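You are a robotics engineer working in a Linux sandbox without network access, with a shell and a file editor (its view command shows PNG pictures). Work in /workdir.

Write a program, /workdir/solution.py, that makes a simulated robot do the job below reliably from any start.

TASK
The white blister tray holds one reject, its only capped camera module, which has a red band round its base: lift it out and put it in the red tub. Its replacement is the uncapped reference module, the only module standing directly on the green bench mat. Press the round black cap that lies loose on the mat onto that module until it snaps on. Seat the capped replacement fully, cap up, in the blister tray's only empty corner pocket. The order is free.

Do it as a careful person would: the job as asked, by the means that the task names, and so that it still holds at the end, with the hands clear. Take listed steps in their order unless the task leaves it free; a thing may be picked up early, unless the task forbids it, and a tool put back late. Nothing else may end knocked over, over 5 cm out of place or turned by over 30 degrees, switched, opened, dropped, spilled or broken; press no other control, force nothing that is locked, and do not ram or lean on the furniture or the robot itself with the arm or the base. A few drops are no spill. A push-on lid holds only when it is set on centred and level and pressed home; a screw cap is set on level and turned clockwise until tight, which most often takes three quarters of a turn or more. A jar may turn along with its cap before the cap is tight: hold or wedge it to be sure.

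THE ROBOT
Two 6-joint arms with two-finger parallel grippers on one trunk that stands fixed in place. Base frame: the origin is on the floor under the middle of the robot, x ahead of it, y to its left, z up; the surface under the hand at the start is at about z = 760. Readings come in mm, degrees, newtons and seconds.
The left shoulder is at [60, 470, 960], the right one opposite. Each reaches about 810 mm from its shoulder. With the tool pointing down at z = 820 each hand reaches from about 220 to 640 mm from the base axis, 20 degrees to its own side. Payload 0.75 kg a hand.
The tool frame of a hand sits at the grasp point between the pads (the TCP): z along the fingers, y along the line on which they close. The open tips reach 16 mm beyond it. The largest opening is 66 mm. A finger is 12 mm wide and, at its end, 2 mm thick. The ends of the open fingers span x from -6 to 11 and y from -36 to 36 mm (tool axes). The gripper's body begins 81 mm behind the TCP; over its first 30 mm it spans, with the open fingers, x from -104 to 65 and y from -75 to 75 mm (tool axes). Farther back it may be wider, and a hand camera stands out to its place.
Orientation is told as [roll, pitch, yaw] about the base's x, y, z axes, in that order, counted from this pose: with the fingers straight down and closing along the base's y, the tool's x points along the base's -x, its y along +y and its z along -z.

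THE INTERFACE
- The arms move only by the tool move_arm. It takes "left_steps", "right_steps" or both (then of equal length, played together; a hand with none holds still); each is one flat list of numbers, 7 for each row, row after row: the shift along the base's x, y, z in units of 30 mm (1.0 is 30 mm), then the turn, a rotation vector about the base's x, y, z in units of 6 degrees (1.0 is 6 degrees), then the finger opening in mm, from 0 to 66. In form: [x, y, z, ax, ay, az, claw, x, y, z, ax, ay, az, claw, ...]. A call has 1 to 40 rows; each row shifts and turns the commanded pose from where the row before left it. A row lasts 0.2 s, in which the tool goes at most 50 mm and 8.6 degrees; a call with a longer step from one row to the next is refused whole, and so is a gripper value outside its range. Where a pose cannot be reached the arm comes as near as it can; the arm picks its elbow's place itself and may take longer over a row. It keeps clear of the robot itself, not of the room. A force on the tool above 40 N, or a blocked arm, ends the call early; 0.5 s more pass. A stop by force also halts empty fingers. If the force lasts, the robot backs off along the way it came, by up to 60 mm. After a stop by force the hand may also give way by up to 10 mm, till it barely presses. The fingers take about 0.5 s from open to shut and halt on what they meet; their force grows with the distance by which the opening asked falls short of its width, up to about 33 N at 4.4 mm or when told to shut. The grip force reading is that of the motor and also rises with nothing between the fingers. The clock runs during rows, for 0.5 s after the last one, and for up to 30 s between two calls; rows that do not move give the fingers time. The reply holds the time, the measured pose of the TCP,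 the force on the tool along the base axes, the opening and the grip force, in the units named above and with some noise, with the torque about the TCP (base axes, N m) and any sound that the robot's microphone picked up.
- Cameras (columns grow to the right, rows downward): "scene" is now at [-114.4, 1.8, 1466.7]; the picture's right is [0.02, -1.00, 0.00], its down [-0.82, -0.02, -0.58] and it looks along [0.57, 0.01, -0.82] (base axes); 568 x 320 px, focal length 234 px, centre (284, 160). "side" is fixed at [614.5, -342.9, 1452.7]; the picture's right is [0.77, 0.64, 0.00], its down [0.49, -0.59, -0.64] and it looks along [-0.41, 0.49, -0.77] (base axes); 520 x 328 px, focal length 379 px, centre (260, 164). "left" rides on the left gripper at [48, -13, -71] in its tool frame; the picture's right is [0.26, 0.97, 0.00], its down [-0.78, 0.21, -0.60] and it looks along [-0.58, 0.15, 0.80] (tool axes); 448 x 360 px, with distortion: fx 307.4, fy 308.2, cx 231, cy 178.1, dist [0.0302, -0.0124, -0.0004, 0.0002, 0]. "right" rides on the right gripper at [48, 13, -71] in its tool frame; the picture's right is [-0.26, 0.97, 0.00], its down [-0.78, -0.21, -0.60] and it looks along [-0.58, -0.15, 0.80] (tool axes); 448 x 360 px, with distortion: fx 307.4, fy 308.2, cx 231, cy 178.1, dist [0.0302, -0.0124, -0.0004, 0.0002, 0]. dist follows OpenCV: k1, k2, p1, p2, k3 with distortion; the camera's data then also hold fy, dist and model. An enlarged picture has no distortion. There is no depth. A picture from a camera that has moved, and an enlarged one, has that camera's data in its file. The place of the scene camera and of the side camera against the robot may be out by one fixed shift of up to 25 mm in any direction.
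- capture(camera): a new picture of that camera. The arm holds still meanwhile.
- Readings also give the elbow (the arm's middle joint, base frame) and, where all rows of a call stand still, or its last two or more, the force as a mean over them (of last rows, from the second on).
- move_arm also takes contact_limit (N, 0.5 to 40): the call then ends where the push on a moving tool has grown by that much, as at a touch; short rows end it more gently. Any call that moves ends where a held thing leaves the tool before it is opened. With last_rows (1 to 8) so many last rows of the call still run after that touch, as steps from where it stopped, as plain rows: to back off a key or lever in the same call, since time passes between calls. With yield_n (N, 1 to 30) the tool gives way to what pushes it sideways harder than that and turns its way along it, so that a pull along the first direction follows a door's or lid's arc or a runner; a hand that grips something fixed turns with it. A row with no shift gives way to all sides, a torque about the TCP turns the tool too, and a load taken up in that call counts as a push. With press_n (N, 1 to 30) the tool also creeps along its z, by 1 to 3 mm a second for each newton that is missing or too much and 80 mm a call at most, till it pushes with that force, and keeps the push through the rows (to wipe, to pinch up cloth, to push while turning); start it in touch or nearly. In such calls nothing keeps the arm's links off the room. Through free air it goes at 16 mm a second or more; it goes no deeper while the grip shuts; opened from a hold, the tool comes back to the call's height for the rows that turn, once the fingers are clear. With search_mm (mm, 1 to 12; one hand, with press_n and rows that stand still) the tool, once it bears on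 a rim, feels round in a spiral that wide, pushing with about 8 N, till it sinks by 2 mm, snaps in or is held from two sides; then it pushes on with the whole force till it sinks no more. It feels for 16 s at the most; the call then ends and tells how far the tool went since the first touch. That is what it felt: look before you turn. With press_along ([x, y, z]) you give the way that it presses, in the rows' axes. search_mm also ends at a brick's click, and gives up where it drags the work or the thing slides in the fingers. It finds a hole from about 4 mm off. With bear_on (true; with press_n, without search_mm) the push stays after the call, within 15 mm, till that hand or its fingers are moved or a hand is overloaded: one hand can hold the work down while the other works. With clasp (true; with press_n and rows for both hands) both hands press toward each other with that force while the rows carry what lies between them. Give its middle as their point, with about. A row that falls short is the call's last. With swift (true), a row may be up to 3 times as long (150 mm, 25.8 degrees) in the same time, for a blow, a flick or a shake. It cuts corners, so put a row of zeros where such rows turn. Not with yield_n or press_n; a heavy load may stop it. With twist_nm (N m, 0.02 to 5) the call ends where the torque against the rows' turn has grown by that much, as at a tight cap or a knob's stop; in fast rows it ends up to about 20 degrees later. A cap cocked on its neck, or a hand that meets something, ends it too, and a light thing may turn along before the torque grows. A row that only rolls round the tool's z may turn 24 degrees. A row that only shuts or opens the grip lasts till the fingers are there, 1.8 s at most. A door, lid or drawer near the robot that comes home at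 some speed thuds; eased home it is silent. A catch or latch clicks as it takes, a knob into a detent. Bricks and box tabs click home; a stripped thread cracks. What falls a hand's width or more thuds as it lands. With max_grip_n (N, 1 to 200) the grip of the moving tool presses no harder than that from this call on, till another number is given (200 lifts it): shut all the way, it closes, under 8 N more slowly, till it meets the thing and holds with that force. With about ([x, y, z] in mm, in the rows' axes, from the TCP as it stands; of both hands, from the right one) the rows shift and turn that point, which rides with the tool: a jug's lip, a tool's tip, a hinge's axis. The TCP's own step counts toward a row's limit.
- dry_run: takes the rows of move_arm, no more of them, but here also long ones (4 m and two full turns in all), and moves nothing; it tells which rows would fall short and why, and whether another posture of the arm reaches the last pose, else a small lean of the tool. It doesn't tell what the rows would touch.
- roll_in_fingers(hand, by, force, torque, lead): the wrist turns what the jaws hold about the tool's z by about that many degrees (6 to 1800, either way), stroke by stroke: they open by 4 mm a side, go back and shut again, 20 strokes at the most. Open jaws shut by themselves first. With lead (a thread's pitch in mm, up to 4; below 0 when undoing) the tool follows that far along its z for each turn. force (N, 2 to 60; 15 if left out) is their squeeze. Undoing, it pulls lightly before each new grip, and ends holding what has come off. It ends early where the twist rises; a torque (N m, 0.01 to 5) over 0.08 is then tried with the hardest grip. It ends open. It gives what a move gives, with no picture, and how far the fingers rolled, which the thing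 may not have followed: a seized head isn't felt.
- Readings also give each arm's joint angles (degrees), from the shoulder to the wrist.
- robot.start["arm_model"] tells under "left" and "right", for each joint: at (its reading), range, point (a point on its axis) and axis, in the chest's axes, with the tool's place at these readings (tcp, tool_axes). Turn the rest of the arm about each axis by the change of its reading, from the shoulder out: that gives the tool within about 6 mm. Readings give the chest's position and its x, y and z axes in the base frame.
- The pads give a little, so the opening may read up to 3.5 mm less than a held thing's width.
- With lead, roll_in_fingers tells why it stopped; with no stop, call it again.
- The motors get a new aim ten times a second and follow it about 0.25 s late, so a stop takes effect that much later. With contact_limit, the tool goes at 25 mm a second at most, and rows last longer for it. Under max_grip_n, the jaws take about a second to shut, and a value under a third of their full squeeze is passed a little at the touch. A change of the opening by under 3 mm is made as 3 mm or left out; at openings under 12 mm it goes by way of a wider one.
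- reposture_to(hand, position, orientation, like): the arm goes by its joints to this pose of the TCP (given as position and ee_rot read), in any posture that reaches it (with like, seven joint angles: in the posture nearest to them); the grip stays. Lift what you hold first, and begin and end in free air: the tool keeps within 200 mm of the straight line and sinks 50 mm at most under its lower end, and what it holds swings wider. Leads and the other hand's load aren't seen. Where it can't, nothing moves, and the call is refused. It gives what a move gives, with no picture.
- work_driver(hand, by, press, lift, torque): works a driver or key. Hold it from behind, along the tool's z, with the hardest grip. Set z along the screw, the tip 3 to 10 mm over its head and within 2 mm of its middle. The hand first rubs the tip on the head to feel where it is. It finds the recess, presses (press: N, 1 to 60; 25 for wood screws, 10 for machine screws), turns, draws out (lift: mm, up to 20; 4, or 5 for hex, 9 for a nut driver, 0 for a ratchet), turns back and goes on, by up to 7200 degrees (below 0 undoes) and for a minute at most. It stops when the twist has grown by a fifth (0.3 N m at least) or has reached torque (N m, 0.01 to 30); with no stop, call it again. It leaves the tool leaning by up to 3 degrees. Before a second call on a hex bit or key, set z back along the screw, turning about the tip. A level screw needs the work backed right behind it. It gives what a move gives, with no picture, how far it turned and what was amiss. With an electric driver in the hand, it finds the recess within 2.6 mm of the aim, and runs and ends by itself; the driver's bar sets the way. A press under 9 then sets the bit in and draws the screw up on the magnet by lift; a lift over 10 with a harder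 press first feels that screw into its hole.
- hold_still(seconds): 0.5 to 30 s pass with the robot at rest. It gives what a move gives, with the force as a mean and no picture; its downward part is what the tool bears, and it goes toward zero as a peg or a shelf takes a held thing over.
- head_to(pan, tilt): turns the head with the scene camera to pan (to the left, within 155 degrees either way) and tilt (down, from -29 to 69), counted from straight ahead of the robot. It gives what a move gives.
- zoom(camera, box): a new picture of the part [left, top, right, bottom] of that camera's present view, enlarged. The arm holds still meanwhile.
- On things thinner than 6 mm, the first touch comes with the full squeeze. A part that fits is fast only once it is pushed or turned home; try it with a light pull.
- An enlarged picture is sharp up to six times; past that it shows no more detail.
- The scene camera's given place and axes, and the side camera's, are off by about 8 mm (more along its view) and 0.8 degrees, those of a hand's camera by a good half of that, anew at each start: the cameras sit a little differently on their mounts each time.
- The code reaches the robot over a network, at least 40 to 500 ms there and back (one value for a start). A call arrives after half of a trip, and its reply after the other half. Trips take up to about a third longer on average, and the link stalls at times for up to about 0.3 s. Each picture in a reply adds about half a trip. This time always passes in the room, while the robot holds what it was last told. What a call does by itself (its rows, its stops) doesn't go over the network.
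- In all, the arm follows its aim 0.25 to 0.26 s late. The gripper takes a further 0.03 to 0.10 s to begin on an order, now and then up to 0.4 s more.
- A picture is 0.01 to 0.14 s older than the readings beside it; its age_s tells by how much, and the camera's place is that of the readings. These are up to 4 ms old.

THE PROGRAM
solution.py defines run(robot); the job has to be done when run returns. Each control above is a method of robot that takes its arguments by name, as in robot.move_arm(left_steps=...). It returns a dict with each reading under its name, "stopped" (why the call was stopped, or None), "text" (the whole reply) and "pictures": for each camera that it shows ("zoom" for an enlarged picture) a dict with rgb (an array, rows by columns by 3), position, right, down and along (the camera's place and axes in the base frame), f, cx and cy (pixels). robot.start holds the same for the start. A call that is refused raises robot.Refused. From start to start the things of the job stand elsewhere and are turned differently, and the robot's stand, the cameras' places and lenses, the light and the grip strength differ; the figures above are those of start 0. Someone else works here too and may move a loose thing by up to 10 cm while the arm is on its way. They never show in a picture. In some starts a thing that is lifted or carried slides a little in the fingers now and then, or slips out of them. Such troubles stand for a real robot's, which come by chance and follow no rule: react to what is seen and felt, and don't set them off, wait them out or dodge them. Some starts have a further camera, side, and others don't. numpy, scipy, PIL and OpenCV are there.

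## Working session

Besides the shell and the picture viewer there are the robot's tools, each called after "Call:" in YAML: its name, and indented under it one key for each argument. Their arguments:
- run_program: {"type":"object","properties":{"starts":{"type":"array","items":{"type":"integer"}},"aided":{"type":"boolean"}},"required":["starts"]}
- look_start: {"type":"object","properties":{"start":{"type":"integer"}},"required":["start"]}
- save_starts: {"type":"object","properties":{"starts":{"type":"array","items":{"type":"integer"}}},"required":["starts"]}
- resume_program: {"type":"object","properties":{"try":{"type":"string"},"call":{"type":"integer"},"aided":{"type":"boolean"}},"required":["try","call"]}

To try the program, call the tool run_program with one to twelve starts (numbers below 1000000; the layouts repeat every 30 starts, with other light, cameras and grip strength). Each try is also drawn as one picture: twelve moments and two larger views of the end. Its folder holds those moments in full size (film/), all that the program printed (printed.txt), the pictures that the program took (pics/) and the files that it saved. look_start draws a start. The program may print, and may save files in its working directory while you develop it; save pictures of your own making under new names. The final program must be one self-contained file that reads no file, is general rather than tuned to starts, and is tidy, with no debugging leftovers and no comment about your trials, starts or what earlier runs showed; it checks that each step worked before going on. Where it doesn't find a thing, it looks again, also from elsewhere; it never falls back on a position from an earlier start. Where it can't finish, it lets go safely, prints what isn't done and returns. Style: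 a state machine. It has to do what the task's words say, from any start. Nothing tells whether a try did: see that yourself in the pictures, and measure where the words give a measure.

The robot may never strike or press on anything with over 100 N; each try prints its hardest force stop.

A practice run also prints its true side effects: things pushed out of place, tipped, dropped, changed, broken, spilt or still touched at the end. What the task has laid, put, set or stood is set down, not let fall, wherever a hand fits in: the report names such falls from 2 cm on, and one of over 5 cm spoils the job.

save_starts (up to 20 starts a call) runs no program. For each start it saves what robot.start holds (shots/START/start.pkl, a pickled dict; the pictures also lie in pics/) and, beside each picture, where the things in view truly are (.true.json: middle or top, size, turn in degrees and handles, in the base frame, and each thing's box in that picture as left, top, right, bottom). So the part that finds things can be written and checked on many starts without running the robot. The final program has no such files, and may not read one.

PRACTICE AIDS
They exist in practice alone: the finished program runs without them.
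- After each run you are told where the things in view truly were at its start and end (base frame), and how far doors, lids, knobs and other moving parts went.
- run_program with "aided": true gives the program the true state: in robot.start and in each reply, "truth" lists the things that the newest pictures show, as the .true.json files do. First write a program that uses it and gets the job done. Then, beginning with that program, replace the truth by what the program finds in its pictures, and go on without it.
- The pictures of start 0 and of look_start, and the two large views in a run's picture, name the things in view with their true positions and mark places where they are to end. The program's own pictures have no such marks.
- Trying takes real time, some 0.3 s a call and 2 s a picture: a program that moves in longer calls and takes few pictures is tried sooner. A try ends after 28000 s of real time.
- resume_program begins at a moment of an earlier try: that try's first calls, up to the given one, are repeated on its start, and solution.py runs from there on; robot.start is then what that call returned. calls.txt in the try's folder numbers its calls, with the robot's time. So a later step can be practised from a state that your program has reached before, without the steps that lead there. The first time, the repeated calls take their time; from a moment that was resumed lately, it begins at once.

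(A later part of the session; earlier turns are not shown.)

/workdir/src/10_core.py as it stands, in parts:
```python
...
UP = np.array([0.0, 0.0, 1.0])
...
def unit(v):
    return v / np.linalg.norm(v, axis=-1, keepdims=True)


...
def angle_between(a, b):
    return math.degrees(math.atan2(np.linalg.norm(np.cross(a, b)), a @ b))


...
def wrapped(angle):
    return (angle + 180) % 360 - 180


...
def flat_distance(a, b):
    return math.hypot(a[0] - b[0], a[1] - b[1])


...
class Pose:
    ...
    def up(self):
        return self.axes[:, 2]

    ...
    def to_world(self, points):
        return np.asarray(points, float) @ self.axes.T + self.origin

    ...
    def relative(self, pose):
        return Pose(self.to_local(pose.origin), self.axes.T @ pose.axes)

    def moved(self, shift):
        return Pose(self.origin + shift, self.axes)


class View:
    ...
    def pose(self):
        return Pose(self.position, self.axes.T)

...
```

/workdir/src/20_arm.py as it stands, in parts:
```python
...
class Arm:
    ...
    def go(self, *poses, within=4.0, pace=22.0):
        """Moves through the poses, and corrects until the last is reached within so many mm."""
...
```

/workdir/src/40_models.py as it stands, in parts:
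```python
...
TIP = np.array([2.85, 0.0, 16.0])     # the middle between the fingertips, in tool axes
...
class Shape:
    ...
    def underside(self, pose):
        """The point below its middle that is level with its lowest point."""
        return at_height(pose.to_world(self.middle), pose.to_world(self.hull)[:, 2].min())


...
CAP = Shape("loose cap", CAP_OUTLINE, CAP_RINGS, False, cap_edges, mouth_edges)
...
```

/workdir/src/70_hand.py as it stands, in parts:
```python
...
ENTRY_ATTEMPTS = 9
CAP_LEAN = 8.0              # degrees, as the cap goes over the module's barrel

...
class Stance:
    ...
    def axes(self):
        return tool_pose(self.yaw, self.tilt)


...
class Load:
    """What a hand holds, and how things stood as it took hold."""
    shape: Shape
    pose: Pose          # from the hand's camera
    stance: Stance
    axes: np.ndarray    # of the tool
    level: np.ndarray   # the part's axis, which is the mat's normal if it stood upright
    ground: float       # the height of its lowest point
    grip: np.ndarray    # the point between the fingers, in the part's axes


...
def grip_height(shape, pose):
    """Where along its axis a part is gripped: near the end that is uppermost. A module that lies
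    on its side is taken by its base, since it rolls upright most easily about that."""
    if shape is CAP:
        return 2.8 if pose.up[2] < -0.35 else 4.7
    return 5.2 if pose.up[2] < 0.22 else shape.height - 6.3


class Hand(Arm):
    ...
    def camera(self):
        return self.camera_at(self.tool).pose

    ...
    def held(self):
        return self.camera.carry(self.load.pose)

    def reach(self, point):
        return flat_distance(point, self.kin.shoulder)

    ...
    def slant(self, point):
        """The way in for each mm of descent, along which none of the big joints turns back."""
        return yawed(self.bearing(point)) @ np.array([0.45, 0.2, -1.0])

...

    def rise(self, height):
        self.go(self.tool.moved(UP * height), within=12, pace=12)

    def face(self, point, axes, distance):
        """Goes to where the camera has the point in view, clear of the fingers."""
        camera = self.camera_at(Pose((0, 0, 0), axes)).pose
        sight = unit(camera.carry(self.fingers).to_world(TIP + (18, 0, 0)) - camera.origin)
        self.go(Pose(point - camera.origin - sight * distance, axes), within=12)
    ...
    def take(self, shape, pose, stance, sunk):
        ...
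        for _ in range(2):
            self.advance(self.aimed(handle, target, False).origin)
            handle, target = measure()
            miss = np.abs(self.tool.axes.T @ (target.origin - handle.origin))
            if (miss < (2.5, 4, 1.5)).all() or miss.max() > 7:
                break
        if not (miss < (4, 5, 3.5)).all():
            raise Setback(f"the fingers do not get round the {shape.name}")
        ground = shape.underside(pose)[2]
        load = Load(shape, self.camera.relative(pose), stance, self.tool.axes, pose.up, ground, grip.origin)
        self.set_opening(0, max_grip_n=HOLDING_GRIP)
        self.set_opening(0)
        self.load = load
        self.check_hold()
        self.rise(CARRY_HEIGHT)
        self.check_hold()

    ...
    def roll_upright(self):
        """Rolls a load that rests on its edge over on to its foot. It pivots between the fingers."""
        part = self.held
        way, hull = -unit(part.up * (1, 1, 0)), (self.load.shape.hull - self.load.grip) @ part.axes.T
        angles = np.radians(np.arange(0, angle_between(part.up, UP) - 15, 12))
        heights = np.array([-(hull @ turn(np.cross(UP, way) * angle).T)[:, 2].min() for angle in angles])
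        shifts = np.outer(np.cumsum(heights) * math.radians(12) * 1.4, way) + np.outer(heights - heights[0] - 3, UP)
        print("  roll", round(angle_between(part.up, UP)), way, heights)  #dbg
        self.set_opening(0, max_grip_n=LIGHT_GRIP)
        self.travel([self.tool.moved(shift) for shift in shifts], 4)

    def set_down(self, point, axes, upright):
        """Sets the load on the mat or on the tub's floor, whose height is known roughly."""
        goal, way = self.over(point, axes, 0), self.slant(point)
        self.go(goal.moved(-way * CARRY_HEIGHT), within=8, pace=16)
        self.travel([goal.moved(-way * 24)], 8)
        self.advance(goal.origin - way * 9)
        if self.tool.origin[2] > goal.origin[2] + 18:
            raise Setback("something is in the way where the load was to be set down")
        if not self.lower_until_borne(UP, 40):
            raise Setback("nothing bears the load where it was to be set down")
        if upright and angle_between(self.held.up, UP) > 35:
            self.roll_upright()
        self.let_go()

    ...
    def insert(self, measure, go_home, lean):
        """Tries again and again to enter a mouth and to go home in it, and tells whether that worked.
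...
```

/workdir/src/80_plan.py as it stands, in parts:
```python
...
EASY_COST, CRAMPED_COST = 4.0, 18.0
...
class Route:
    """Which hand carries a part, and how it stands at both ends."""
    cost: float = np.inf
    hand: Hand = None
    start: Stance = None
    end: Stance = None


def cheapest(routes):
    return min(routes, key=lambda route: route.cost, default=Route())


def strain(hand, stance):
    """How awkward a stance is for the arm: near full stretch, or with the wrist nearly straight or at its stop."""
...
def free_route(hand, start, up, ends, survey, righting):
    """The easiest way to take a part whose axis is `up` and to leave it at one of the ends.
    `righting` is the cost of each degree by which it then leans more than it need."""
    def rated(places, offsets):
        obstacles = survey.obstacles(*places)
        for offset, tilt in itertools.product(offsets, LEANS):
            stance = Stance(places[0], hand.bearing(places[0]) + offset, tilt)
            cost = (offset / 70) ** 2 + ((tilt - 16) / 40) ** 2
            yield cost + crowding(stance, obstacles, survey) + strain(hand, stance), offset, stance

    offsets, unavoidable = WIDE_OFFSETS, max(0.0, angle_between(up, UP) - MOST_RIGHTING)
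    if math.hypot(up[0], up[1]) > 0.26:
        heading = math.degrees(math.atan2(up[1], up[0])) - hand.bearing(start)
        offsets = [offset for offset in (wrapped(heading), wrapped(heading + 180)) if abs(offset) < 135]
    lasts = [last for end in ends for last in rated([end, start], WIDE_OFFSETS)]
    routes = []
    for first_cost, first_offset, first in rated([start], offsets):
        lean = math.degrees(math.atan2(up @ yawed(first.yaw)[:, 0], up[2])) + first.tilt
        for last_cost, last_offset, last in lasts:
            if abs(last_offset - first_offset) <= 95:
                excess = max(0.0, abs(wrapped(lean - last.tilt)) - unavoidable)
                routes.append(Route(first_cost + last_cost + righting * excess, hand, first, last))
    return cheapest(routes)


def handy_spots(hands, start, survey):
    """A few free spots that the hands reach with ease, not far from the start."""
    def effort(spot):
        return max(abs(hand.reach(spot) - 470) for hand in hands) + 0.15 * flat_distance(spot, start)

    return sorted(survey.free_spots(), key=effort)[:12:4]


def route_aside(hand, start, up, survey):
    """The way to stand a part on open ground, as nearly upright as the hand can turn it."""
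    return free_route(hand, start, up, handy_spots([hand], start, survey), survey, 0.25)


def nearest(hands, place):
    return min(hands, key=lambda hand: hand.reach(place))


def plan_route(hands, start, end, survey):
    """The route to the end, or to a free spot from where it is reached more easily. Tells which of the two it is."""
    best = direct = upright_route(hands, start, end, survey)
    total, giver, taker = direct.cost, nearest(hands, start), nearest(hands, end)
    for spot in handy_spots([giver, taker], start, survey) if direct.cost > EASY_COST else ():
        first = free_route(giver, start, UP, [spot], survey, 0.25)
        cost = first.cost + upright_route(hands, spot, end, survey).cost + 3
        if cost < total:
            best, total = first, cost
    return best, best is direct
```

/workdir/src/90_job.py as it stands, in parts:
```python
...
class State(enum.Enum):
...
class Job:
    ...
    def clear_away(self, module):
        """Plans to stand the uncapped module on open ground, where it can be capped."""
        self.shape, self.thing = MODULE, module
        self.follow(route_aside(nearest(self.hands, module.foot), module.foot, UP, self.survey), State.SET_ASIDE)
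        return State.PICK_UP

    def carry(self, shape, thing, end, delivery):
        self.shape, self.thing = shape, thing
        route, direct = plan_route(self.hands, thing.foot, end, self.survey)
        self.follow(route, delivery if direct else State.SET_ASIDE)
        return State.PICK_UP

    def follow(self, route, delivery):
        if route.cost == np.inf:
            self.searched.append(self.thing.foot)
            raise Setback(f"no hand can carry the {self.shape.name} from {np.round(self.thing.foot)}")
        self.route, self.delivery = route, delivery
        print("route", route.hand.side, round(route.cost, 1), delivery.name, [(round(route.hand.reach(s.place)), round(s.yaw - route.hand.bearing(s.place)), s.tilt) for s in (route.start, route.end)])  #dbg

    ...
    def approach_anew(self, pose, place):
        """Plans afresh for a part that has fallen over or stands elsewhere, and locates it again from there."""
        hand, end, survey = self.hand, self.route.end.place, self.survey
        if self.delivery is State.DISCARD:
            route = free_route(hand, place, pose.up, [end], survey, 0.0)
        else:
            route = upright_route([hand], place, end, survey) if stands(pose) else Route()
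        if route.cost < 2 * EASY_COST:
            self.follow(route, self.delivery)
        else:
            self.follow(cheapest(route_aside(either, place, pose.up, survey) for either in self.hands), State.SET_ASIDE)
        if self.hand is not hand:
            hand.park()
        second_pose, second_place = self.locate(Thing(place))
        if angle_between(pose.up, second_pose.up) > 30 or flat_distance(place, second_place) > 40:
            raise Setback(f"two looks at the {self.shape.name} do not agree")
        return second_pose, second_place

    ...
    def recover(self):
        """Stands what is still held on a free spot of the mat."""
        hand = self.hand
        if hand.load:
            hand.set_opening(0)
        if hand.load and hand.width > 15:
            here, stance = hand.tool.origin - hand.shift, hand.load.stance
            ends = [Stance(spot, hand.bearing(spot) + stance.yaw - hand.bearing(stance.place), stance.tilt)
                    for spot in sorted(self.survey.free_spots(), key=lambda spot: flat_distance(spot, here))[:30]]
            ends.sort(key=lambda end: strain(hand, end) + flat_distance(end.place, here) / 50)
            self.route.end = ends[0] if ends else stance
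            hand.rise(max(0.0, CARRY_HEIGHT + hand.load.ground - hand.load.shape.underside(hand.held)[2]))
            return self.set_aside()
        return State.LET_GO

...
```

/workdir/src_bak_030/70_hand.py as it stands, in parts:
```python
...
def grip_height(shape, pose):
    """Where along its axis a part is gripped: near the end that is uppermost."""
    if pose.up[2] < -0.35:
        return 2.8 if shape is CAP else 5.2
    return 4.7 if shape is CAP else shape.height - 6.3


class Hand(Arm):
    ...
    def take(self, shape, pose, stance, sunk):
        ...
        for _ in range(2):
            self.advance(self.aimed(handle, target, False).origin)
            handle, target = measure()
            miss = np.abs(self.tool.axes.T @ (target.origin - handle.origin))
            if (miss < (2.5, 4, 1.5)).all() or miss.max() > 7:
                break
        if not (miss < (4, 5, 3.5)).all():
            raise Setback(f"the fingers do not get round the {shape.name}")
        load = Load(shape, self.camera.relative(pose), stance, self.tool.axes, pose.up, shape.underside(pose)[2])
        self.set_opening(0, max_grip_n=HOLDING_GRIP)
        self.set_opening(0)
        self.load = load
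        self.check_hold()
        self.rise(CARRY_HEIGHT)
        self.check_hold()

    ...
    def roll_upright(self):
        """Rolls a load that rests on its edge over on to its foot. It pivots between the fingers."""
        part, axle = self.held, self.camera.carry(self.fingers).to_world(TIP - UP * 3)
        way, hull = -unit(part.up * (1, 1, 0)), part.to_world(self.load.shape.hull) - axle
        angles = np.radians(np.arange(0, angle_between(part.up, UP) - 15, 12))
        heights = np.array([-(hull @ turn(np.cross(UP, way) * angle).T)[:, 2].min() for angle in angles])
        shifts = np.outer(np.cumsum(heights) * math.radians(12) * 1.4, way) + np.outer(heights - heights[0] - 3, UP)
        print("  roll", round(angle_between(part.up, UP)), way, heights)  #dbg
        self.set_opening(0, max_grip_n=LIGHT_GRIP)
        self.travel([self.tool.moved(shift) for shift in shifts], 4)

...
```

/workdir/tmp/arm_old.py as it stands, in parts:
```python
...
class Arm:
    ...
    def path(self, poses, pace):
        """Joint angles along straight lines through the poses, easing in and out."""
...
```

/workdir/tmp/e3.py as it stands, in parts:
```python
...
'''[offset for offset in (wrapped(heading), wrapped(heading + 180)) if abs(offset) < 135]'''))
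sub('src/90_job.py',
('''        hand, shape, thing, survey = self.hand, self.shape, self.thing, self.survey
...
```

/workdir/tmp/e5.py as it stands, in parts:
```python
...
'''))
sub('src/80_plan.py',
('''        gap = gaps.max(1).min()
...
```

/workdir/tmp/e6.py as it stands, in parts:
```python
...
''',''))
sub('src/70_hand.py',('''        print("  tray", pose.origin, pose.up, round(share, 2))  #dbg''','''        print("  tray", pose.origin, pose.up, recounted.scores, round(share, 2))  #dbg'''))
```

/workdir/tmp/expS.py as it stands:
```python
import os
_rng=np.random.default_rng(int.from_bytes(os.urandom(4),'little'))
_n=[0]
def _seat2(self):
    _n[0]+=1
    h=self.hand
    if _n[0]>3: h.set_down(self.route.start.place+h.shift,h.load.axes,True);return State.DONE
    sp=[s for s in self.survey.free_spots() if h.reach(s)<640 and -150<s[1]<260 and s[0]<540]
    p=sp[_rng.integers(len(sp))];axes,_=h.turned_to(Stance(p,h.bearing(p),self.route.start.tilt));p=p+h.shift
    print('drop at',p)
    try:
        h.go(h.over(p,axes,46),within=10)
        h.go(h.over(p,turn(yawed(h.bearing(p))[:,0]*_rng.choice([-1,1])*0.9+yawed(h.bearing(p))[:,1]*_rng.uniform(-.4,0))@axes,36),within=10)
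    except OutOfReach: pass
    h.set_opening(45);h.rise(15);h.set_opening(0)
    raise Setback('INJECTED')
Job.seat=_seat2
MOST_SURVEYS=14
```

```bash
cd /workdir; grep -E "^route|roll|TRUE|stopped|heard|: the|: some|: noth" runs/033_start134/log.txt | cut -c1-170 | head -70; cat tmp/r5.py
```

```text
route left 0.0 PRESS_CAP [(564, 0, 20), (478, 0, 20)]
TRUE rou[ 470   80  766]/0 ref[ 399  130  770]/0 red[ 432 -203  771]/0 rej[ 340   25  777]/0
   !! 57 heard: snap
route left 0.5 SET_ASIDE [(477, 0, 22), (618, -30, 22)]
TRUE rou[ 400  132  777]/0 ref[ 400  132  770]/0 red[ 432 -203  771]/0 rej[ 340   25  777]/0
route right 1.2 SEAT [(634, 15, 28), (495, 0, 28)]
TRUE rou[ 471   21  777]/0 ref[ 471   21  770]/0 red[ 432 -203  771]/0 rej[ 340   25  777]/0
route right 0.5 SEAT [(640, 0, 24), (495, 0, 24)]
TRUE rou[547 -44 777]/0 ref[547 -44 770]/0 red[ 432 -203  771]/0 rej[ 340   25  777]/0
route right 3.6 SEAT [(575, -45, 12), (495, 0, 12)]
TRUE rou[407 -13 773]/90 ref[414 -15 773]/90 red[ 432 -203  771]/0 rej[ 340   25  777]/0
route left 22.1 SET_ASIDE [(585, 37, 6), (464, -30, -26)]
   !! 197 heard: pop
  roll 53 [ 0.40 -0.92 -0.00] [ 12.16  11.09   9.65   7.79]
route left 0.0 PRESS_CAP [(479, 0, 20), (478, 0, 20)]
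TRUE rou[ 455  204  778]/0 ref[ 456  204  770]/0 red[ 432 -203  771]/0 rej[ 340   25  777]/0
   !! 247 heard: snap
route left 0.5 SET_ASIDE [(476, 0, 22), (618, -30, 22)]
TRUE rou[ 460  205  777]/0 ref[ 460  205  770]/0 red[ 432 -203  771]/0 rej[ 340   25  777]/0
route right 1.5 SEAT [(636, 15, 28), (495, 0, 28)]
TRUE rou[ 473   22  777]/0 ref[ 473   22  770]/0 red[ 432 -203  771]/0 rej[ 340   25  777]/0
route right 0.1 SEAT [(623, 0, 24), (495, 0, 24)]
TRUE rou[533 -60 766]/180 ref[533 -60 772]/180 red[ 432 -203  771]/0 rej[ 340   25  777]/0
route right 8.7 SET_ASIDE [(619, 0, 30), (570, -90, -26)]
  roll 126 [ 0.70 -0.71  0.00] [ 18.67  16.70  14.56  12.53  13.00  12.95  12.32  11.25   9.83   7.98]
route right 0.9 SEAT [(553, 15, 16), (490, 0, 16)]
TRUE rou[458 -83 772]/90 ref[463 -88 772]/90 red[ 431 -208  771]/0 rej[ 340   25  777]/0
route right 16.6 SET_ASIDE [(554, -88, 22), (614, 0, 14)]
  roll 79 [ 0.69  0.72 -0.00] [ 12.86  12.83  12.24  11.20   9.80   7.98]
   !! stopped 385 stopped in row 8 (right hand): the force on the tool passed its limit at 40 N (the readings are from after the stop); the commanded pose is now the meas
SET_ASIDE: the right arm was stopped: stopped in row 8 (right hand): the force on the tool passed its limit at 40 N (the readings are from after the stop); the commanded 
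   !! stopped 389 stopped in row 6 (right hand): the force on the tool passed its limit at 40 N (the readings are from after the stop); the commanded pose is now the meas
RECOVER: the right arm was stopped: stopped in row 6 (right hand): the force on the tool passed its limit at 40 N (the readings are from after the stop); the commanded po
   !! stopped 394 stopped in row 4 (right hand): the force on the tool passed its limit at 40 N (the readings are from after the stop); the commanded pose is now the meas
   !! stopped 396 stopped in row 8 (right hand): the force on the tool passed its limit at 40 N (the readings are from after the stop); the commanded pose is now the meas
LET_GO: the right arm was stopped: stopped in row 8 (right hand): the force on the tool passed its limit at 40 N (the readings are from after the stop); the commanded pos
route right 0.1 SEAT [(627, 0, 24), (490, 0, 24)]
TRUE rou[525 -60 772]/90 ref[529 -54 772]/90 red[ 431 -208  771]/0 rej[ 340   25  777]/0
route right 8.5 SET_ASIDE [(622, 11, 30), (570, 0, 6)]
  roll 70 [ 0.69  0.73 -0.00] [ 12.93  12.50  11.54  10.28   8.57]
route right 0.0 SEAT [(593, 0, 20), (490, 0, 20)]
TRUE rou[468 -49 772]/90 ref[473 -44 772]/90 red[ 431 -208  771]/0 rej[ 340   25  777]/0
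route right 15.1 SET_ASIDE [(590, -1, 30), (647, 30, 30)]
  roll 92 [ 0.17  0.98  0.00] [ 12.49  12.84  12.86  12.32  11.31   9.96   8.18]
route left 1.3 SET_ASIDE [(593, -30, 30), (648, -30, 30)]
TRUE rou[ 476   44  772]/90 ref[ 478   51  772]/90 red[ 431 -208  771]/0 rej[ 340   25  777]/0
route right 12.3 SET_ASIDE [(652, 25, 30), (570, 0, 6)]
  roll 69 [ 0.64  0.77 -0.00] [ 12.89  12.39  11.41  10.10   8.35]
route right 0.0 SEAT [(588, 0, 20), (490, 0, 20)]
TRUE rou[472 -40 777]/0 ref[472 -40 770]/0 red[ 431 -208  771]/0 rej[ 340   25  777]/0
exec(open('/workdir/tools/dev.py').read())
st=pickle.load(open(sorted(glob.glob('shots/*/start.pkl'))[0],'rb'))
class R: start=st
h=Hand(R,'right')
for r in (380,470,550,620,680):
    p=at_height(h.kin.shoulder,760)+yawed(40)[:,0]*r
    print('reach',r)
    for off in (0,30,60,90,-60,-90): print('  ',off,np.array([strain(h,Stance(p,40+off,t)) for t in range(-42,47,8)]).round(1))
```

```bash
cd /workdir; cp -r src src_bak_033; cat > tmp/e1.py <<'E'
import sys
sys.path.insert(0,'tools'); from ed import sub
sub('src/70_hand.py',
('''    grip: np.ndarray    # the point between the fingers, in the part's axes
''',''),
('''    """Where along its axis a part is gripped: near the end that is uppermost. A module that lies
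    on its side is taken by its base, since it rolls upright most easily about that."""
    if shape is CAP:
        return 2.8 if pose.up[2] < -0.35 else 4.7
    return 5.2 if pose.up[2] < 0.22 else shape.height - 6.3
''','''    """Where along its axis a part is gripped: near the end that is uppermost."""
    if pose.up[2] < -0.35:
        return 2.8 if shape is CAP else 5.2
    return 4.7 if shape is CAP else shape.height - 6.3
'''),
('''        ground = shape.underside(pose)[2]
        load = Load(shape, self.camera.relative(pose), stance, self.tool.axes, pose.up, ground, grip.origin)
''','''        load = Load(shape, self.camera.relative(pose), stance, self.tool.axes, pose.up, shape.underside(pose)[2])
'''),
('''        part = self.held
        way, hull = -unit(part.up * (1, 1, 0)), (self.load.shape.hull - self.load.grip) @ part.axes.T
''','''        part, axle = self.held, self.camera.carry(self.fingers).to_world(TIP - UP * 3)
        way, hull = -unit(part.up * (1, 1, 0)), part.to_world(self.load.shape.hull) - axle
'''),
('''        if upright and angle_between(self.held.up, UP) > 35:
''','''        if upright and 35 < angle_between(self.held.up, UP) < MOST_ROLLING + 10:
'''),
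('''CAP_LEAN = 8.0 ''','''MOST_ROLLING = 62.0         # degrees of lean from which a part can still be rolled upright
CAP_LEAN = 8.0 '''),
('''    def rise(self, height):
        self.go(self.tool.moved(UP * height), within=12, pace=12)
''','''    def rise(self, height):
        """Goes straight up, or up the slant if the arm is at full stretch."""
        try:
            self.go(self.tool.moved(UP * height), within=12, pace=12)
        except OutOfReach:
            self.go(self.tool.moved(-self.slant(self.tool.origin) * height), within=12, pace=12)
'''))
sub('src/80_plan.py',
('''    end: Stance = None

''','''    end: Stance = None
    lean: float = 0.0       # of the part at the end

'''),
('''                excess = max(0.0, abs(wrapped(lean - last.tilt)) - unavoidable)
                routes.append(Route(first_cost + last_cost + righting * excess, hand, first, last))
''','''                left = abs(wrapped(lean - last.tilt))
                cost = first_cost + last_cost + righting * max(0.0, left - unavoidable)
                routes.append(Route(cost, hand, first, last, left))
'''),
('''def route_aside(hand, start, up, survey):
    """The way to stand a part on open ground, as nearly upright as the hand can turn it."""
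    return free_route(hand, start, up, handy_spots([hand], start, survey), survey, 0.25)


def nearest(hands, place):
    return min(hands, key=lambda hand: hand.reach(place))
''','''def nearest(hands, place):
    return min(hands, key=lambda hand: hand.reach(place))


def route_aside(hands, start, up, survey):
    """The way to stand a part on open ground, as nearly upright as a hand can turn it. If it will
    still fall over, it is best left near an arm, whose wrist has more freedom there."""
    routes = []
    for hand in hands:
        for spot in handy_spots([hand], start, survey) + handy_spots(hands, start, survey)[:2]:
            route = free_route(hand, start, up, [spot], survey, 0.25)
            if route.lean > MOST_ROLLING:
                route.cost += 4 + max(0.0, nearest(hands, spot).reach(spot) - 470) / 8
            routes.append(route)
    return cheapest(routes)
'''))
sub('src/90_job.py',
('route_aside(nearest(self.hands, module.foot), module.foot, UP, self.survey)','route_aside(self.hands, module.foot, UP, self.survey)'),
('self.follow(cheapest(route_aside(either, place, pose.up, survey) for either in self.hands), State.SET_ASIDE)','self.follow(route_aside(self.hands, place, pose.up, survey), State.SET_ASIDE)'),
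('''            ends.sort(key=lambda end: strain(hand, end) + flat_distance(end.place, here) / 50)
            self.route.end = ends[0] if ends else stance
''','''            ends = [end for end in ends if strain(hand, end) < CRAMPED_COST] or [stance]
            self.route.end = min(ends, key=lambda end: strain(hand, end) + flat_distance(end.place, here) / 50)
'''),
('''for s in (route.start, route.end)])  #dbg''','''for s in (route.start, route.end)], round(route.lean))  #dbg'''),
('"""Stands what is still held on a free spot of the mat."""','"""Stands what is still held on a free spot of the mat, or else where it was taken from."""'))
E
python3 tmp/e1.py
sed -i 's/s\[0\]<540\]$/s[0]<540] or [self.route.start.place]/' tmp/expS.py
python3 tools/build.py tmp/expS.py tmp/spy.py; sed -n 1,20p src/70_hand.py
```

```text
# ---------------------------------------------------------------------------
# What a hand can do
# ---------------------------------------------------------------------------

CARRY_HEIGHT = 46.0         # of a load's underside above the mat
APPROACH_OPENING = 38.0
HALF_TIP = 5.08             # half the width of a fingertip
LIGHT_GRIP, HOLDING_GRIP, HARDEST_GRIP = 5.0, 12.0, 200.0
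ENTRY_DEPTH = 3.4           # of the first, gentle step into a mouth
ENTRY_ATTEMPTS = 9
MOST_ROLLING = 62.0         # degrees of lean from which a part can still be rolled upright
CAP_LEAN = 8.0              # degrees, as the cap goes over the module's barrel


@dataclass
class Stance:
    """How the tool stands at a place on the bench."""
    place: np.ndarray
```

Call:
run_program:
  starts: [122,134,127,62,135,128]
  aided: true

```text
start 122: the program ran to its end; ended at 409 s after 240 calls; force stops 0; side effects: none; picture: runs/034_start122/film.png
truly, at the start (base frame, mm): red-banded reject module middle [482.0, -203.0, 771.0], turned -90.0 degrees; reject tub middle [369.0, -6.0, 777.0], turned 95.0 degrees; reference module middle [496.0, 7.0, 770.0], turned 145.0 degrees; fourth end pocket top [482.0, -136.0, 761.0], turned 90.0 degrees; camera module middle [481.0, -305.0, 771.0], turned 89.0 degrees; camera module middle [482.0, -270.0, 771.0], turned 90.0 degrees; round cap middle [482.0, -203.0, 778.0], turned -90.0 degrees; camera module middle [516.0, -304.0, 771.0], turned 85.0 degrees; camera module middle [516.0, -271.0, 771.0], turned 88.0 degrees; camera module middle [550.0, -305.0, 771.0], turned 97.0 degrees; camera module middle [550.0, -271.0, 771.0], turned 93.0 degrees; camera module middle [549.0, -237.0, 771.0], turned 98.0 degrees; camera module middle [550.0, -204.0, 771.0], turned 88.0 degrees; camera module middle [583.0, -304.0, 771.0], turned 86.0 degrees; camera module middle [584.0, -271.0, 771.0], turned 90.0 degrees; camera module middle [583.0, -237.0, 771.0], turned 98.0 degrees
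truly, at the end (base frame, mm): reject tub middle [369.0, -6.0, 777.0], turned 95.0 degrees; reference module middle [491.0, -64.0, 770.0], turned 132.0 degrees; fourth end pocket top [482.0, -136.0, 761.0], turned 90.0 degrees; round cap middle [491.0, -64.0, 777.0], turned -135.0 degrees; camera module middle [549.0, -136.0, 771.0], turned 91.0 degrees; camera module middle [583.0, -136.0, 771.0], turned 89.0 degrees; camera module middle [550.0, -170.0, 771.0], turned 90.0 degrees; round cap middle [482.0, -203.0, 778.0], turned -90.0 degrees; camera module middle [584.0, -169.0, 771.0], turned 90.0 degrees; camera module middle [617.0, -136.0, 771.0], turned 85.0 degrees; camera module middle [550.0, -204.0, 771.0], turned 88.0 degrees; camera module middle [617.0, -170.0, 771.0], turned 90.0 degrees; camera module middle [583.0, -204.0, 771.0], turned 95.0 degrees; camera module middle [651.0, -136.0, 771.0], turned 96.0 degrees; camera module middle [549.0, -237.0, 771.0], turned 98.0 degrees; camera module middle [617.0, -203.0, 771.0], turned 86.0 degrees

start 134: the program ran to its end; ended at 637 s after 373 calls; force stops 0; side effects: none; picture: runs/034_start134/film.png
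truly, at the start (base frame, mm): red-banded reject module middle [432.0, -203.0, 771.0], turned -90.0 degrees; reject tub middle [340.0, 25.0, 777.0], turned 96.0 degrees; reference module middle [399.0, 130.0, 770.0], turned 165.0 degrees; fourth end pocket top [432.0, -136.0, 761.0], turned 90.0 degrees; round cap middle [470.0, 80.0, 766.0], turned -90.0 degrees; round cap middle [432.0, -203.0, 778.0], turned -90.0 degrees; camera module middle [432.0, -270.0, 771.0], turned 90.0 degrees; camera module middle [431.0, -305.0, 771.0], turned 89.0 degrees; camera module middle [500.0, -170.0, 771.0], turned 90.0 degrees; camera module middle [466.0, -271.0, 771.0], turned 88.0 degrees; camera module middle [499.0, -136.0, 771.0], turned 91.0 degrees; camera module middle [500.0, -204.0, 771.0], turned 88.0 degrees; camera module middle [499.0, -237.0, 771.0], turned 98.0 degrees; camera module middle [466.0, -304.0, 771.0], turned 85.0 degrees; camera module middle [500.0, -271.0, 771.0], turned 93.0 degrees; camera module middle [534.0, -169.0, 771.0], turned 90.0 degrees
truly, at the end (base frame, mm): red-banded reject module middle [432.0, -203.0, 771.0], turned -90.0 degrees; reject tub middle [340.0, 25.0, 777.0], turned 96.0 degrees; reference module middle [471.0, 24.0, 770.0], turned 122.0 degrees; fourth end pocket top [432.0, -136.0, 761.0], turned 90.0 degrees; round cap middle [471.0, 24.0, 777.0], turned -133.0 degrees; camera module middle [499.0, -136.0, 771.0], turned 91.0 degrees; camera module middle [533.0, -136.0, 771.0], turned 89.0 degrees; camera module middle [567.0, -136.0, 771.0], turned 85.0 degrees; round cap middle [664.0, -16.0, 785.0], turned -150.0 degrees; camera module middle [664.0, -16.0, 778.0], turned -150.0 degrees; round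 cap middle [657.0, -51.0, 785.0], turned 80.0 degrees; camera module middle [500.0, -170.0, 771.0], turned 90.0 degrees; camera module middle [657.0, -51.0, 778.0], turned 80.0 degrees; camera module middle [534.0, -169.0, 771.0], turned 90.0 degrees; camera module middle [601.0, -136.0, 771.0], turned 96.0 degrees; camera module middle [567.0, -170.0, 771.0], turned 90.0 degrees

start 127: the program ran to its end; ended at 430 s after 256 calls; force stops 0; side effects: none; picture: runs/034_start127/film.png
truly, at the start (base frame, mm): red-banded reject module middle [432.0, -153.0, 771.0], turned -90.0 degrees; reject tub middle [345.0, 36.0, 777.0], turned 151.0 degrees; reference module middle [463.0, -21.0, 770.0], turned -51.0 degrees; fourth end pocket top [432.0, -86.0, 761.0], turned 90.0 degrees; round cap middle [470.0, 130.0, 766.0], turned -90.0 degrees; round cap middle [432.0, -153.0, 778.0], turned -90.0 degrees; camera module middle [432.0, -220.0, 771.0], turned 90.0 degrees; camera module middle [499.0, -86.0, 771.0], turned 91.0 degrees; camera module middle [431.0, -255.0, 771.0], turned 89.0 degrees; camera module middle [466.0, -221.0, 771.0], turned 88.0 degrees; camera module middle [533.0, -86.0, 771.0], turned 89.0 degrees; camera module middle [500.0, -120.0, 771.0], turned 90.0 degrees; camera module middle [500.0, -154.0, 771.0], turned 88.0 degrees; camera module middle [466.0, -254.0, 771.0], turned 85.0 degrees; camera module middle [499.0, -187.0, 771.0], turned 98.0 degrees; camera module middle [500.0, -221.0, 771.0], turned 93.0 degrees
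truly, at the end (base frame, mm): red-banded reject module middle [432.0, -153.0, 771.0], turned -90.0 degrees; reject tub middle [345.0, 36.0, 777.0], turned 151.0 degrees; reference module middle [443.0, -7.0, 770.0], turned -42.0 degrees; fourth end pocket top [432.0, -86.0, 761.0], turned 90.0 degrees; round cap middle [443.0, -7.0, 777.0], turned -80.0 degrees; camera module middle [499.0, -86.0, 771.0], turned 91.0 degrees; camera module middle [533.0, -86.0, 771.0], turned 89.0 degrees; camera module middle [500.0, -120.0, 771.0], turned 90.0 degrees; round cap middle [432.0, -153.0, 778.0], turned -90.0 degrees; camera module middle [534.0, -119.0, 771.0], turned 90.0 degrees; camera module middle [567.0, -86.0, 771.0], turned 85.0 degrees; camera module middle [500.0, -154.0, 771.0], turned 88.0 degrees; camera module middle [567.0, -120.0, 771.0], turned 90.0 degrees; camera module middle [533.0, -154.0, 771.0], turned 95.0 degrees; camera module middle [601.0, -86.0, 771.0], turned 96.0 degrees; camera module middle [499.0, -187.0, 771.0], turned 98.0 degrees

start 62: the program ran to its end; ended at 373 s after 263 calls; force stops 0; side effects: none; picture: runs/034_start62/film.png
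truly, at the start (base frame, mm): red-banded reject module middle [482.0, -203.0, 771.0], turned -90.0 degrees; reject tub middle [369.0, -6.0, 777.0], turned 95.0 degrees; reference module middle [496.0, 7.0, 770.0], turned 145.0 degrees; fourth end pocket top [482.0, -136.0, 761.0], turned 90.0 degrees; round cap middle [520.0, 80.0, 766.0], turned -90.0 degrees; round cap middle [482.0, -203.0, 778.0], turned -90.0 degrees; camera module middle [482.0, -270.0, 771.0], turned 90.0 degrees; camera module middle [549.0, -136.0, 771.0], turned 91.0 degrees; camera module middle [481.0, -305.0, 771.0], turned 89.0 degrees; camera module middle [516.0, -271.0, 771.0], turned 88.0 degrees; camera module middle [550.0, -170.0, 771.0], turned 90.0 degrees; camera module middle [583.0, -136.0, 771.0], turned 89.0 degrees; camera module middle [550.0, -204.0, 771.0], turned 88.0 degrees; camera module middle [516.0, -304.0, 771.0], turned 85.0 degrees; camera module middle [549.0, -237.0, 771.0], turned 98.0 degrees; camera module middle [550.0, -271.0, 771.0], turned 93.0 degrees
truly, at the end (base frame, mm): red-banded reject module middle [482.0, -203.0, 771.0], turned -90.0 degrees; reject tub middle [369.0, -6.0, 777.0], turned 95.0 degrees; reference module middle [526.0, -42.0, 770.0], turned 149.0 degrees; fourth end pocket top [482.0, -136.0, 761.0], turned 90.0 degrees; round cap middle [526.0, -42.0, 777.0], turned -88.0 degrees; camera module middle [549.0, -136.0, 771.0], turned 91.0 degrees; camera module middle [583.0, -136.0, 771.0], turned 89.0 degrees; camera module middle [550.0, -170.0, 771.0], turned 90.0 degrees; camera module middle [617.0, -136.0, 771.0], turned 85.0 degrees; camera module middle [584.0, -169.0, 771.0], turned 90.0 degrees; camera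 module middle [651.0, -136.0, 771.0], turned 96.0 degrees; camera module middle [617.0, -170.0, 771.0], turned 90.0 degrees; round cap middle [482.0, -203.0, 778.0], turned -90.0 degrees; camera module middle [550.0, -204.0, 771.0], turned 88.0 degrees; camera module middle [583.0, -204.0, 771.0], turned 95.0 degrees; round cap middle [707.0, -51.0, 785.0], turned 80.0 degrees

start 135: the program ran to its end; ended at 338 s after 219 calls; force stops 0; side effects: none; picture: runs/034_start135/film.png
truly, at the start (base frame, mm): red-banded reject module middle [382.0, -203.0, 771.0], turned -90.0 degrees; reject tub middle [322.0, 69.0, 777.0], turned -77.0 degrees; reference module middle [466.0, -35.0, 770.0], turned 21.0 degrees; fourth end pocket top [382.0, -136.0, 761.0], turned 90.0 degrees; round cap middle [420.0, 80.0, 766.0], turned -90.0 degrees; round cap middle [382.0, -203.0, 778.0], turned -90.0 degrees; camera module middle [382.0, -270.0, 771.0], turned 90.0 degrees; camera module middle [381.0, -305.0, 771.0], turned 89.0 degrees; camera module middle [416.0, -271.0, 771.0], turned 88.0 degrees; camera module middle [416.0, -304.0, 771.0], turned 85.0 degrees; camera module middle [449.0, -237.0, 771.0], turned 98.0 degrees; camera module middle [450.0, -271.0, 771.0], turned 93.0 degrees; camera module middle [450.0, -204.0, 771.0], turned 88.0 degrees; camera module middle [450.0, -305.0, 771.0], turned 97.0 degrees; camera module middle [450.0, -170.0, 771.0], turned 90.0 degrees; camera module middle [483.0, -237.0, 771.0], turned 98.0 degrees
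truly, at the end (base frame, mm): red-banded reject module middle [382.0, -203.0, 771.0], turned -90.0 degrees; reject tub middle [322.0, 69.0, 777.0], turned -77.0 degrees; reference module middle [481.0, 0.0, 770.0], turned 28.0 degrees; fourth end pocket top [382.0, -136.0, 761.0], turned 90.0 degrees; round cap middle [481.0, 0.0, 777.0], turned -143.0 degrees; round cap middle [614.0, -16.0, 785.0], turned -150.0 degrees; round cap middle [607.0, -51.0, 785.0], turned 80.0 degrees; camera module middle [614.0, -16.0, 778.0], turned -150.0 degrees; camera module middle [607.0, -51.0, 778.0], turned 80.0 degrees; camera module middle [483.0, -136.0, 771.0], turned 89.0 degrees; camera module middle [449.0, -136.0, 771.0], turned 91.0 degrees; camera module middle [517.0, -136.0, 771.0], turned 85.0 degrees; round cap middle [639.0, -53.0, 785.0], turned -140.0 degrees; round cap middle [648.0, -8.0, 785.0], turned -145.0 degrees; camera module middle [639.0, -53.0, 778.0], turned -140.0 degrees; camera module middle [648.0, -8.0, 778.0], turned -145.0 degrees

start 128: the program ran to its end; ended at 557 s after 322 calls; force stops 0; side effects: none; picture: runs/034_start128/film.png
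truly, at the start (base frame, mm): red-banded reject module middle [432.0, -53.0, 771.0], turned -90.0 degrees; reject tub middle [372.0, 141.0, 777.0], turned 43.0 degrees; reference module middle [520.0, 179.0, 770.0], turned -123.0 degrees; fourth end pocket top [432.0, 14.0, 761.0], turned 90.0 degrees; round cap middle [432.0, -53.0, 778.0], turned -90.0 degrees; camera module middle [432.0, -120.0, 771.0], turned 90.0 degrees; camera module middle [431.0, -154.0, 771.0], turned 89.0 degrees; camera module middle [466.0, -121.0, 771.0], turned 88.0 degrees; camera module middle [466.0, -154.0, 771.0], turned 85.0 degrees; camera module middle [500.0, -121.0, 771.0], turned 93.0 degrees; camera module middle [499.0, -87.0, 771.0], turned 98.0 degrees; camera module middle [500.0, -155.0, 771.0], turned 97.0 degrees; camera module middle [500.0, -54.0, 771.0], turned 88.0 degrees; camera module middle [500.0, -20.0, 771.0], turned 90.0 degrees; camera module middle [533.0, -87.0, 771.0], turned 98.0 degrees; camera module middle [534.0, -121.0, 771.0], turned 90.0 degrees
truly, at the end (base frame, mm): red-banded reject module middle [432.0, -53.0, 771.0], turned -90.0 degrees; reject tub middle [372.0, 141.0, 777.0], turned 43.0 degrees; reference module middle [522.0, 282.0, 770.0], turned 117.0 degrees; fourth end pocket top [432.0, 14.0, 761.0], turned 90.0 degrees; round cap middle [523.0, 280.0, 777.0], turned 167.0 degrees; camera module middle [431.0, -154.0, 771.0], turned 89.0 degrees; camera module middle [466.0, -154.0, 771.0], turned 85.0 degrees; camera module middle [432.0, -120.0, 771.0], turned 90.0 degrees; camera module middle [500.0, -155.0, 771.0], turned 97.0 degrees; camera module middle [466.0, -121.0, 771.0], turned 88.0 degrees; camera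 module middle [500.0, -121.0, 771.0], turned 93.0 degrees; camera module middle [533.0, -154.0, 771.0], turned 86.0 degrees; round cap middle [432.0, -53.0, 778.0], turned -90.0 degrees; camera module middle [499.0, -87.0, 771.0], turned 98.0 degrees; camera module middle [534.0, -121.0, 771.0], turned 90.0 degrees
```

```bash
cd /workdir; for s in 122 134 127 62 135 128; do echo "--- $s"; grep -E "^route|roll|TRUE|stopped|pop|^[A-Z_]+: " runs/034_start$s/log.txt | sed -E 's/ red\[.*//; s/rou\[[^]]*\]\/[0-9]+ //' | cut -c1-110 | tail -n +6 | paste -sd'|' | cut -c1-1500; done
```

```text
--- 122
route right 3.3 SEAT [(643, 0, 20), (537, 0, 20)] 0|TRUE ref[ 496    8  770]/0|SEAT: INJECTED|route right 0.1 SEAT [(621, 0, 24), (537, 0, 24)] 0|TRUE ref[522 -51 770]/0|SEAT: INJECTED|route right 0.0 SEAT [(611, 0, 20), (537, 0, 20)] 0|TRUE ref[510 -53 770]/0|SEAT: INJECTED|route right 0.0 SEAT [(600, 0, 20), (537, 0, 20)] 0|TRUE ref[499 -56 770]/0
--- 134
TRUE ref[ 471   18  770]/0|SEAT: INJECTED|route right 0.0 SEAT [(611, 0, 20), (495, 0, 20)] 0|TRUE ref[486 -32 772]/90|PICK_UP: the right hand does not see the capped module|route right 0.9 SEAT [(566, 15, 12), (495, 0, 12)] 0|TRUE ref[486 -32 772]/90|route left 29.9 SET_ASIDE [(642, 42, 30), (469, 30, -26)] 32|route left 0.5 SET_ASIDE [(474, 0, 22), (618, -30, 22)] 0|TRUE ref[ 398  134  770]/0|route right 1.4 SEAT [(633, 0, 20), (495, 0, 20)] 0|TRUE ref[ 469   22  770]/0|SEAT: INJECTED|route right 0.1 SEAT [(625, 0, 24), (495, 0, 24)] 0|TRUE ref[518 -35 770]/0|SEAT: INJECTED|route right 0.5 SEAT [(640, 0, 24), (495, 0, 24)] 0|TRUE ref[502  -5 772]/90|route left 4.9 SET_ASIDE [(646, 0, 30), (459, 30, -26)] 31|route left 0.5 SET_ASIDE [(462, 0, 22), (618, -30, 22)] 0|TRUE ref[ 438  199  770]/0|route right 0.9 SEAT [(633, 15,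 28), (495, 0, 28)] 0|TRUE ref[ 473   19  770]/0
--- 127
route right 0.2 SEAT [(610, 0, 20), (538, 0, 20)] 0|TRUE ref[438  -2 772]/90|route left 4.4 SET_ASIDE [(597, 14, 22), (464, 30, -26)] 37|  roll 42 [ 1.00 -0.07 -0.00] [ 17.36  17.74  17.36]|route left 1.2 SET_ASIDE [(475, 0, 22), (619, 0, 22)] 0|TRUE ref[ 465  212  770]/0|route right 0.4 SEAT [(624, 15, 24), (538, 0, 24)] 0|TRUE ref[ 463    3  770]/0|SEAT: INJECTED|route right 0.2 SEAT [(618, 0, 20), (538, 0, 20)] 0|TRUE ref[ 454    2  770]/0|SEAT: INJECTED|route right 0.2 SEAT [(611, 0, 20), (538, 0, 20)] 0|TRUE ref[449  -3 770]/0
--- 62
route right 0.0 SEAT [(591, 0, 20), (511, 0, 20)] 0|TRUE ref[511 -49 770]/0|SEAT: INJECTED|route right 0.1 SEAT [(588, 0, 16), (511, 0, 16)] 0|TRUE ref[484 -34 772]/90|route left 8.0 SET_ASIDE [(640, 28, 22), (469, 30, -26)] 39|  roll 43 [ 0.98 -0.21 -0.00] [ 18.05  18.30  17.75]|route left 0.5 SET_ASIDE [(475, 0, 22), (618, -30, 22)] 0|TRUE ref[ 428  137  770]/0|route right 1.0 SEAT [(630, 0, 20), (511, 0, 20)] 0|TRUE ref[ 502   15  770]/0|SEAT: INJECTED|route right 0.2 SEAT [(610, 0, 20), (511, 0, 20)] 0|TRUE ref[529 -39 770]/0
--- 135
TRUE ref[465 -35 770]/0|SEAT: INJECTED|route right 0.0 SEAT [(521, 0, 20), (463, 0, 20)] 0|TRUE ref[336 -27 770]/0|SEAT: INJECTED|route right 0.0 SEAT [(555, 0, 20), (463, 0, 20)] 0|TRUE ref[404 -33 770]/0|SEAT: INJECTED|route right 0.1 SEAT [(629, 0, 24), (463, 0, 24)] 0|TRUE ref[483  -2 770]/0
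--- 128
route left 0.1 SEAT [(582, 0, 16), (584, 0, 16)] 0|TRUE ref[ 515  110  772]/90|route left 14.5 SET_ASIDE [(581, 89, -2), (547, 0, 30)] 59|  roll 57 [-0.86  0.50 -0.00] [ 15.23  16.53  17.29  17.31]|   !! 124 heard: pop|route left 0.1 SEAT [(531, 0, 20), (584, 0, 20)] 0|TRUE ref[ 503  185  774]/84|PICK_UP: the left hand does not see the capped module|route left 1.2 SEAT [(451, 0, 16), (584, 0, 16)] 0|TRUE ref[ 503  185  774]/84|route left 6.3 SET_ASIDE [(530, 4, -2), (471, -30, 30)] 53|  roll 51 [-0.62  0.78 -0.00] [ 15.57  16.95  17.65]|route left 0.0 SEAT [(467, 0, 20), (584, 0, 20)] 0|TRUE ref[ 471  263  774]/84|route left 6.2 SET_ASIDE [(465, -27, -2), (470, -30, 30)] 52|  roll 52 [-0.71  0.71 -0.00] [ 16.46  17.60  18.04  17.70]|route left 0.0 SEAT [(437, 0, 20), (584, 0, 20)] 0|TRUE ref[ 474  341  770]/0|PICK_UP: the cap has come off the module|route left 0.8 SET_ASIDE [(451, 0, 6), (471, 0, 6)] 0|TRUE ref[ 522  282  770]/0|PICK_UP: the left hand does not see the uncapped module|TRUE ref[ 522  282  770]/0|SURVEY: the uncapped module is not in sight|route left 0.8 SET_ASIDE [(451, 0, 6), (471, 0, 6)] 0|TRUE ref[ 522  282  770]/0|PICK_UP: the left hand does not see the uncapped module|TRUE ref[ 522  282  770]/0|SURVEY: the uncapped module is not in sight|route left 0.8 SET_ASIDE [(451, 0, 6), (471, 0, 6)] 0|TRUE ref[ 522  282  770]/0|PICK_UP: the left hand does not see the uncapped module|TRUE ref[ 522  282  770]/0|SURVEY: the uncapped module is not in sight|route left 0.8
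```

```bash
cd /workdir; grep -nE "^route|roll|TRUE|stopped|heard|^[A-Z_]+: |^==|band|identify|^survey|lower" runs/034_start128/log.txt | cut -c1-150 | sed -n 18,130p
```

```text
58:== SEAT t=93
60:SEAT: INJECTED
61:== RECOVER t=106
62:== LET_GO t=107
63:== SURVEY t=111
65:  identify capped module [(array([ 529.50,  126.50]), 0.36)]
67:survey [559.62 -55.50 771.00] [ 381.47  153.45  759.98] None[ 530  126]
68:route left 0.1 SEAT [(582, 0, 16), (584, 0, 16)] 0
69:TRUE rou[ 519  116  772]/90 ref[ 515  110  772]/90 red[432 -53 771]/0 rej[ 372  141  777]/0
70:== PICK_UP t=115
74:route left 14.5 SET_ASIDE [(581, 89, -2), (547, 0, 30)] 59
86:== SET_ASIDE t=165
89:  lower 2.7 [ 0.50 -1.40  6.00]
91:  lower 2.3 [ 3.10 -1.90  6.20]
93:  lower 2.7 [ 2.60 -2.40  7.70]
95:  lower 0.3 [ 2.60 -0.30  9.90]
96:  roll 57 [-0.86  0.50 -0.00] [ 15.23  16.53  17.29  17.31]
97:   !! 124 heard: pop
98:   !! 125 heard: snap
99:== SURVEY t=188
101:  identify capped module [(array([ 517.50,  200.00]), 0.21)]
103:survey [559.62 -55.50 771.00] [ 381.50  153.47  759.98] None[ 518  200]
104:route left 0.1 SEAT [(531, 0, 20), (584, 0, 20)] 0
105:TRUE rou[ 509  181  773]/84 ref[ 503  185  774]/84 red[432 -53 771]/0 rej[ 372  141  777]/0
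106:== PICK_UP t=191
116:PICK_UP: the left hand does not see the capped module
117:== RECOVER t=220
118:== LET_GO t=220
119:== SURVEY t=220
121:  identify capped module [(array([ 517.50,  200.00]), 0.21)]
123:survey [559.62 -55.50 771.00] [ 381.52  153.50  759.98] None[ 518  200]
124:route left 1.2 SEAT [(451, 0, 16), (584, 0, 16)] 0
125:TRUE rou[ 509  181  773]/84 ref[ 503  185  774]/84 red[432 -53 771]/0 rej[ 372  141  777]/0
126:== PICK_UP t=229
136:route left 6.3 SET_ASIDE [(530, 4, -2), (471, -30, 30)] 53
148:== SET_ASIDE t=291
151:  lower 2.3 [-0.60  1.80  5.50]
153:  lower 2.3 [ 4.00  0.00  5.60]
155:  lower 3.9 [-4.50  1.60  6.80]
157:  lower 0.7 [-4.30  4.60  9.70]
158:  roll 51 [-0.62  0.78 -0.00] [ 15.57  16.95  17.65]
159:== SURVEY t=313
161:  identify capped module [(array([ 486.00,  279.50]), 0.4)]
163:survey [559.92 -55.51 771.00] [ 381.70  153.57  759.98] None[ 486  280]
164:route left 0.0 SEAT [(467, 0, 20), (584, 0, 20)] 0
165:TRUE rou[ 476  257  773]/84 ref[ 471  263  774]/84 red[432 -53 771]/0 rej[ 372  141  777]/0
166:== PICK_UP t=316
170:route left 6.2 SET_ASIDE [(465, -27, -2), (470, -30, 30)] 52
182:== SET_ASIDE t=359
185:  lower 3.1 [ 1.80  0.60  5.70]
187:  lower 4.0 [-1.90 -1.10  5.10]
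189:  lower 1.5 [-1.80  1.40  8.60]
190:  roll 52 [-0.71  0.71 -0.00] [ 16.46  17.60  18.04  17.70]
191:== SURVEY t=378
193:  identify capped module [(array([ 486.00,  357.50]), 0.8)]
195:survey [559.91 -55.51 771.00] [ 381.71  153.53  759.98] capped module[ 482  355]
196:route left 0.0 SEAT [(437, 0, 20), (584, 0, 20)] 0
197:TRUE rou[ 475  340  777]/0 ref[ 474  341  770]/0 red[432 -53 771]/0 rej[ 372  141  777]/0
198:== PICK_UP t=381
208:  band 0.26 grip [ 5.07 -0.18 17.16] 1 24.7
209:PICK_UP: the cap has come off the module
210:== RECOVER t=404
213:  lower 0.4 [-9.00  4.50  8.20]
215:  lower 1.3 [  2.00   0.60  10.10]
216:== SURVEY t=420
218:  identify loose cap [(array([ 535.50,  299.00]), 0.77)]
219:  identify uncapped module []
221:survey [559.92 -55.51 771.00] [ 381.73  153.55  759.98] loose cap[ 542  301]
222:route left 0.8 SET_ASIDE [(451, 0, 6), (471, 0, 6)] 0
223:TRUE rou[ 523  280  777]/0 ref[ 522  282  770]/0 red[432 -53 771]/0 rej[ 372  141  777]/0
224:== PICK_UP t=423
231:PICK_UP: the left hand does not see the uncapped module
232:== RECOVER t=449
233:== LET_GO t=449
234:== SURVEY t=449
236:  identify loose cap [(array([ 535.50,  299.00]), 0.79)]
237:  identify uncapped module []
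239:survey [559.91 -55.51 771.00] [ 381.68  153.52  759.98] loose cap[ 542  301]
240:TRUE rou[ 523  280  777]/0 ref[ 522  282  770]/0 red[432 -53 771]/0 rej[ 372  141  777]/0
241:SURVEY: the uncapped module is not in sight
242:== SURVEY t=453
244:  identify loose cap [(array([ 534.00,  299.00]), 0.79)]
245:  identify uncapped module []
247:survey [559.82 -54.38 771.00] [ 382.06  154.53  759.98] loose cap[ 542  301]
248:route left 0.8 SET_ASIDE [(451, 0, 6), (471, 0, 6)] 0
249:TRUE rou[ 523  280  777]/0 ref[ 522  282  770]/0 red[432 -53 771]/0 rej[ 372  141  777]/0
250:== PICK_UP t=453
257:PICK_UP: the left hand does not see the uncapped module
258:== RECOVER t=482
259:== LET_GO t=482
260:== SURVEY t=482
262:  identify loose cap [(array([ 534.00,  299.00]), 0.78)]
263:  identify uncapped module []
265:survey [559.82 -54.38 771.00] [ 382.05  154.55  759.98] loose cap[ 542  301]
266:TRUE rou[ 523  280  777]/0 ref[ 522  282  770]/0 red[432 -53 771]/0 rej[ 372  141  777]/0
267:SURVEY: the uncapped module is not in sight
268:== SURVEY t=486
270:  identify loose cap [(array([ 534.00,  297.50]), 0.78)]
271:  identify uncapped module []
273:survey [559.42 -56.59 771.00] [ 380.83  152.49  759.98] loose cap[ 541  300]
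274:route left 0.8 SET_ASIDE [(451, 0, 6), (471, 0, 6)] 0
275:TRUE rou[ 523  280  777]/0 ref[ 522  282  770]/0 red[432 -53 771]/0 rej[ 372  141  777]/0
276:== PICK_UP t=486
283:PICK_UP: the left hand does not see the uncapped module
284:== RECOVER t=518
285:== LET_GO t=518
286:== SURVEY t=518
288:  identify loose cap [(array([ 535.50,  297.50]), 0.77)]
289:  identify uncapped module []
291:survey [559.43 -56.59 771.00] [ 380.84  152.52  759.98] loose cap[ 541  300]
292:TRUE rou[ 523  280  777]/0 ref[ 522  282  770]/0 red[432 -53 771]/0 rej[ 372  141  777]/0
293:SURVEY: the uncapped module is not in sight
294:== SURVEY t=521
```

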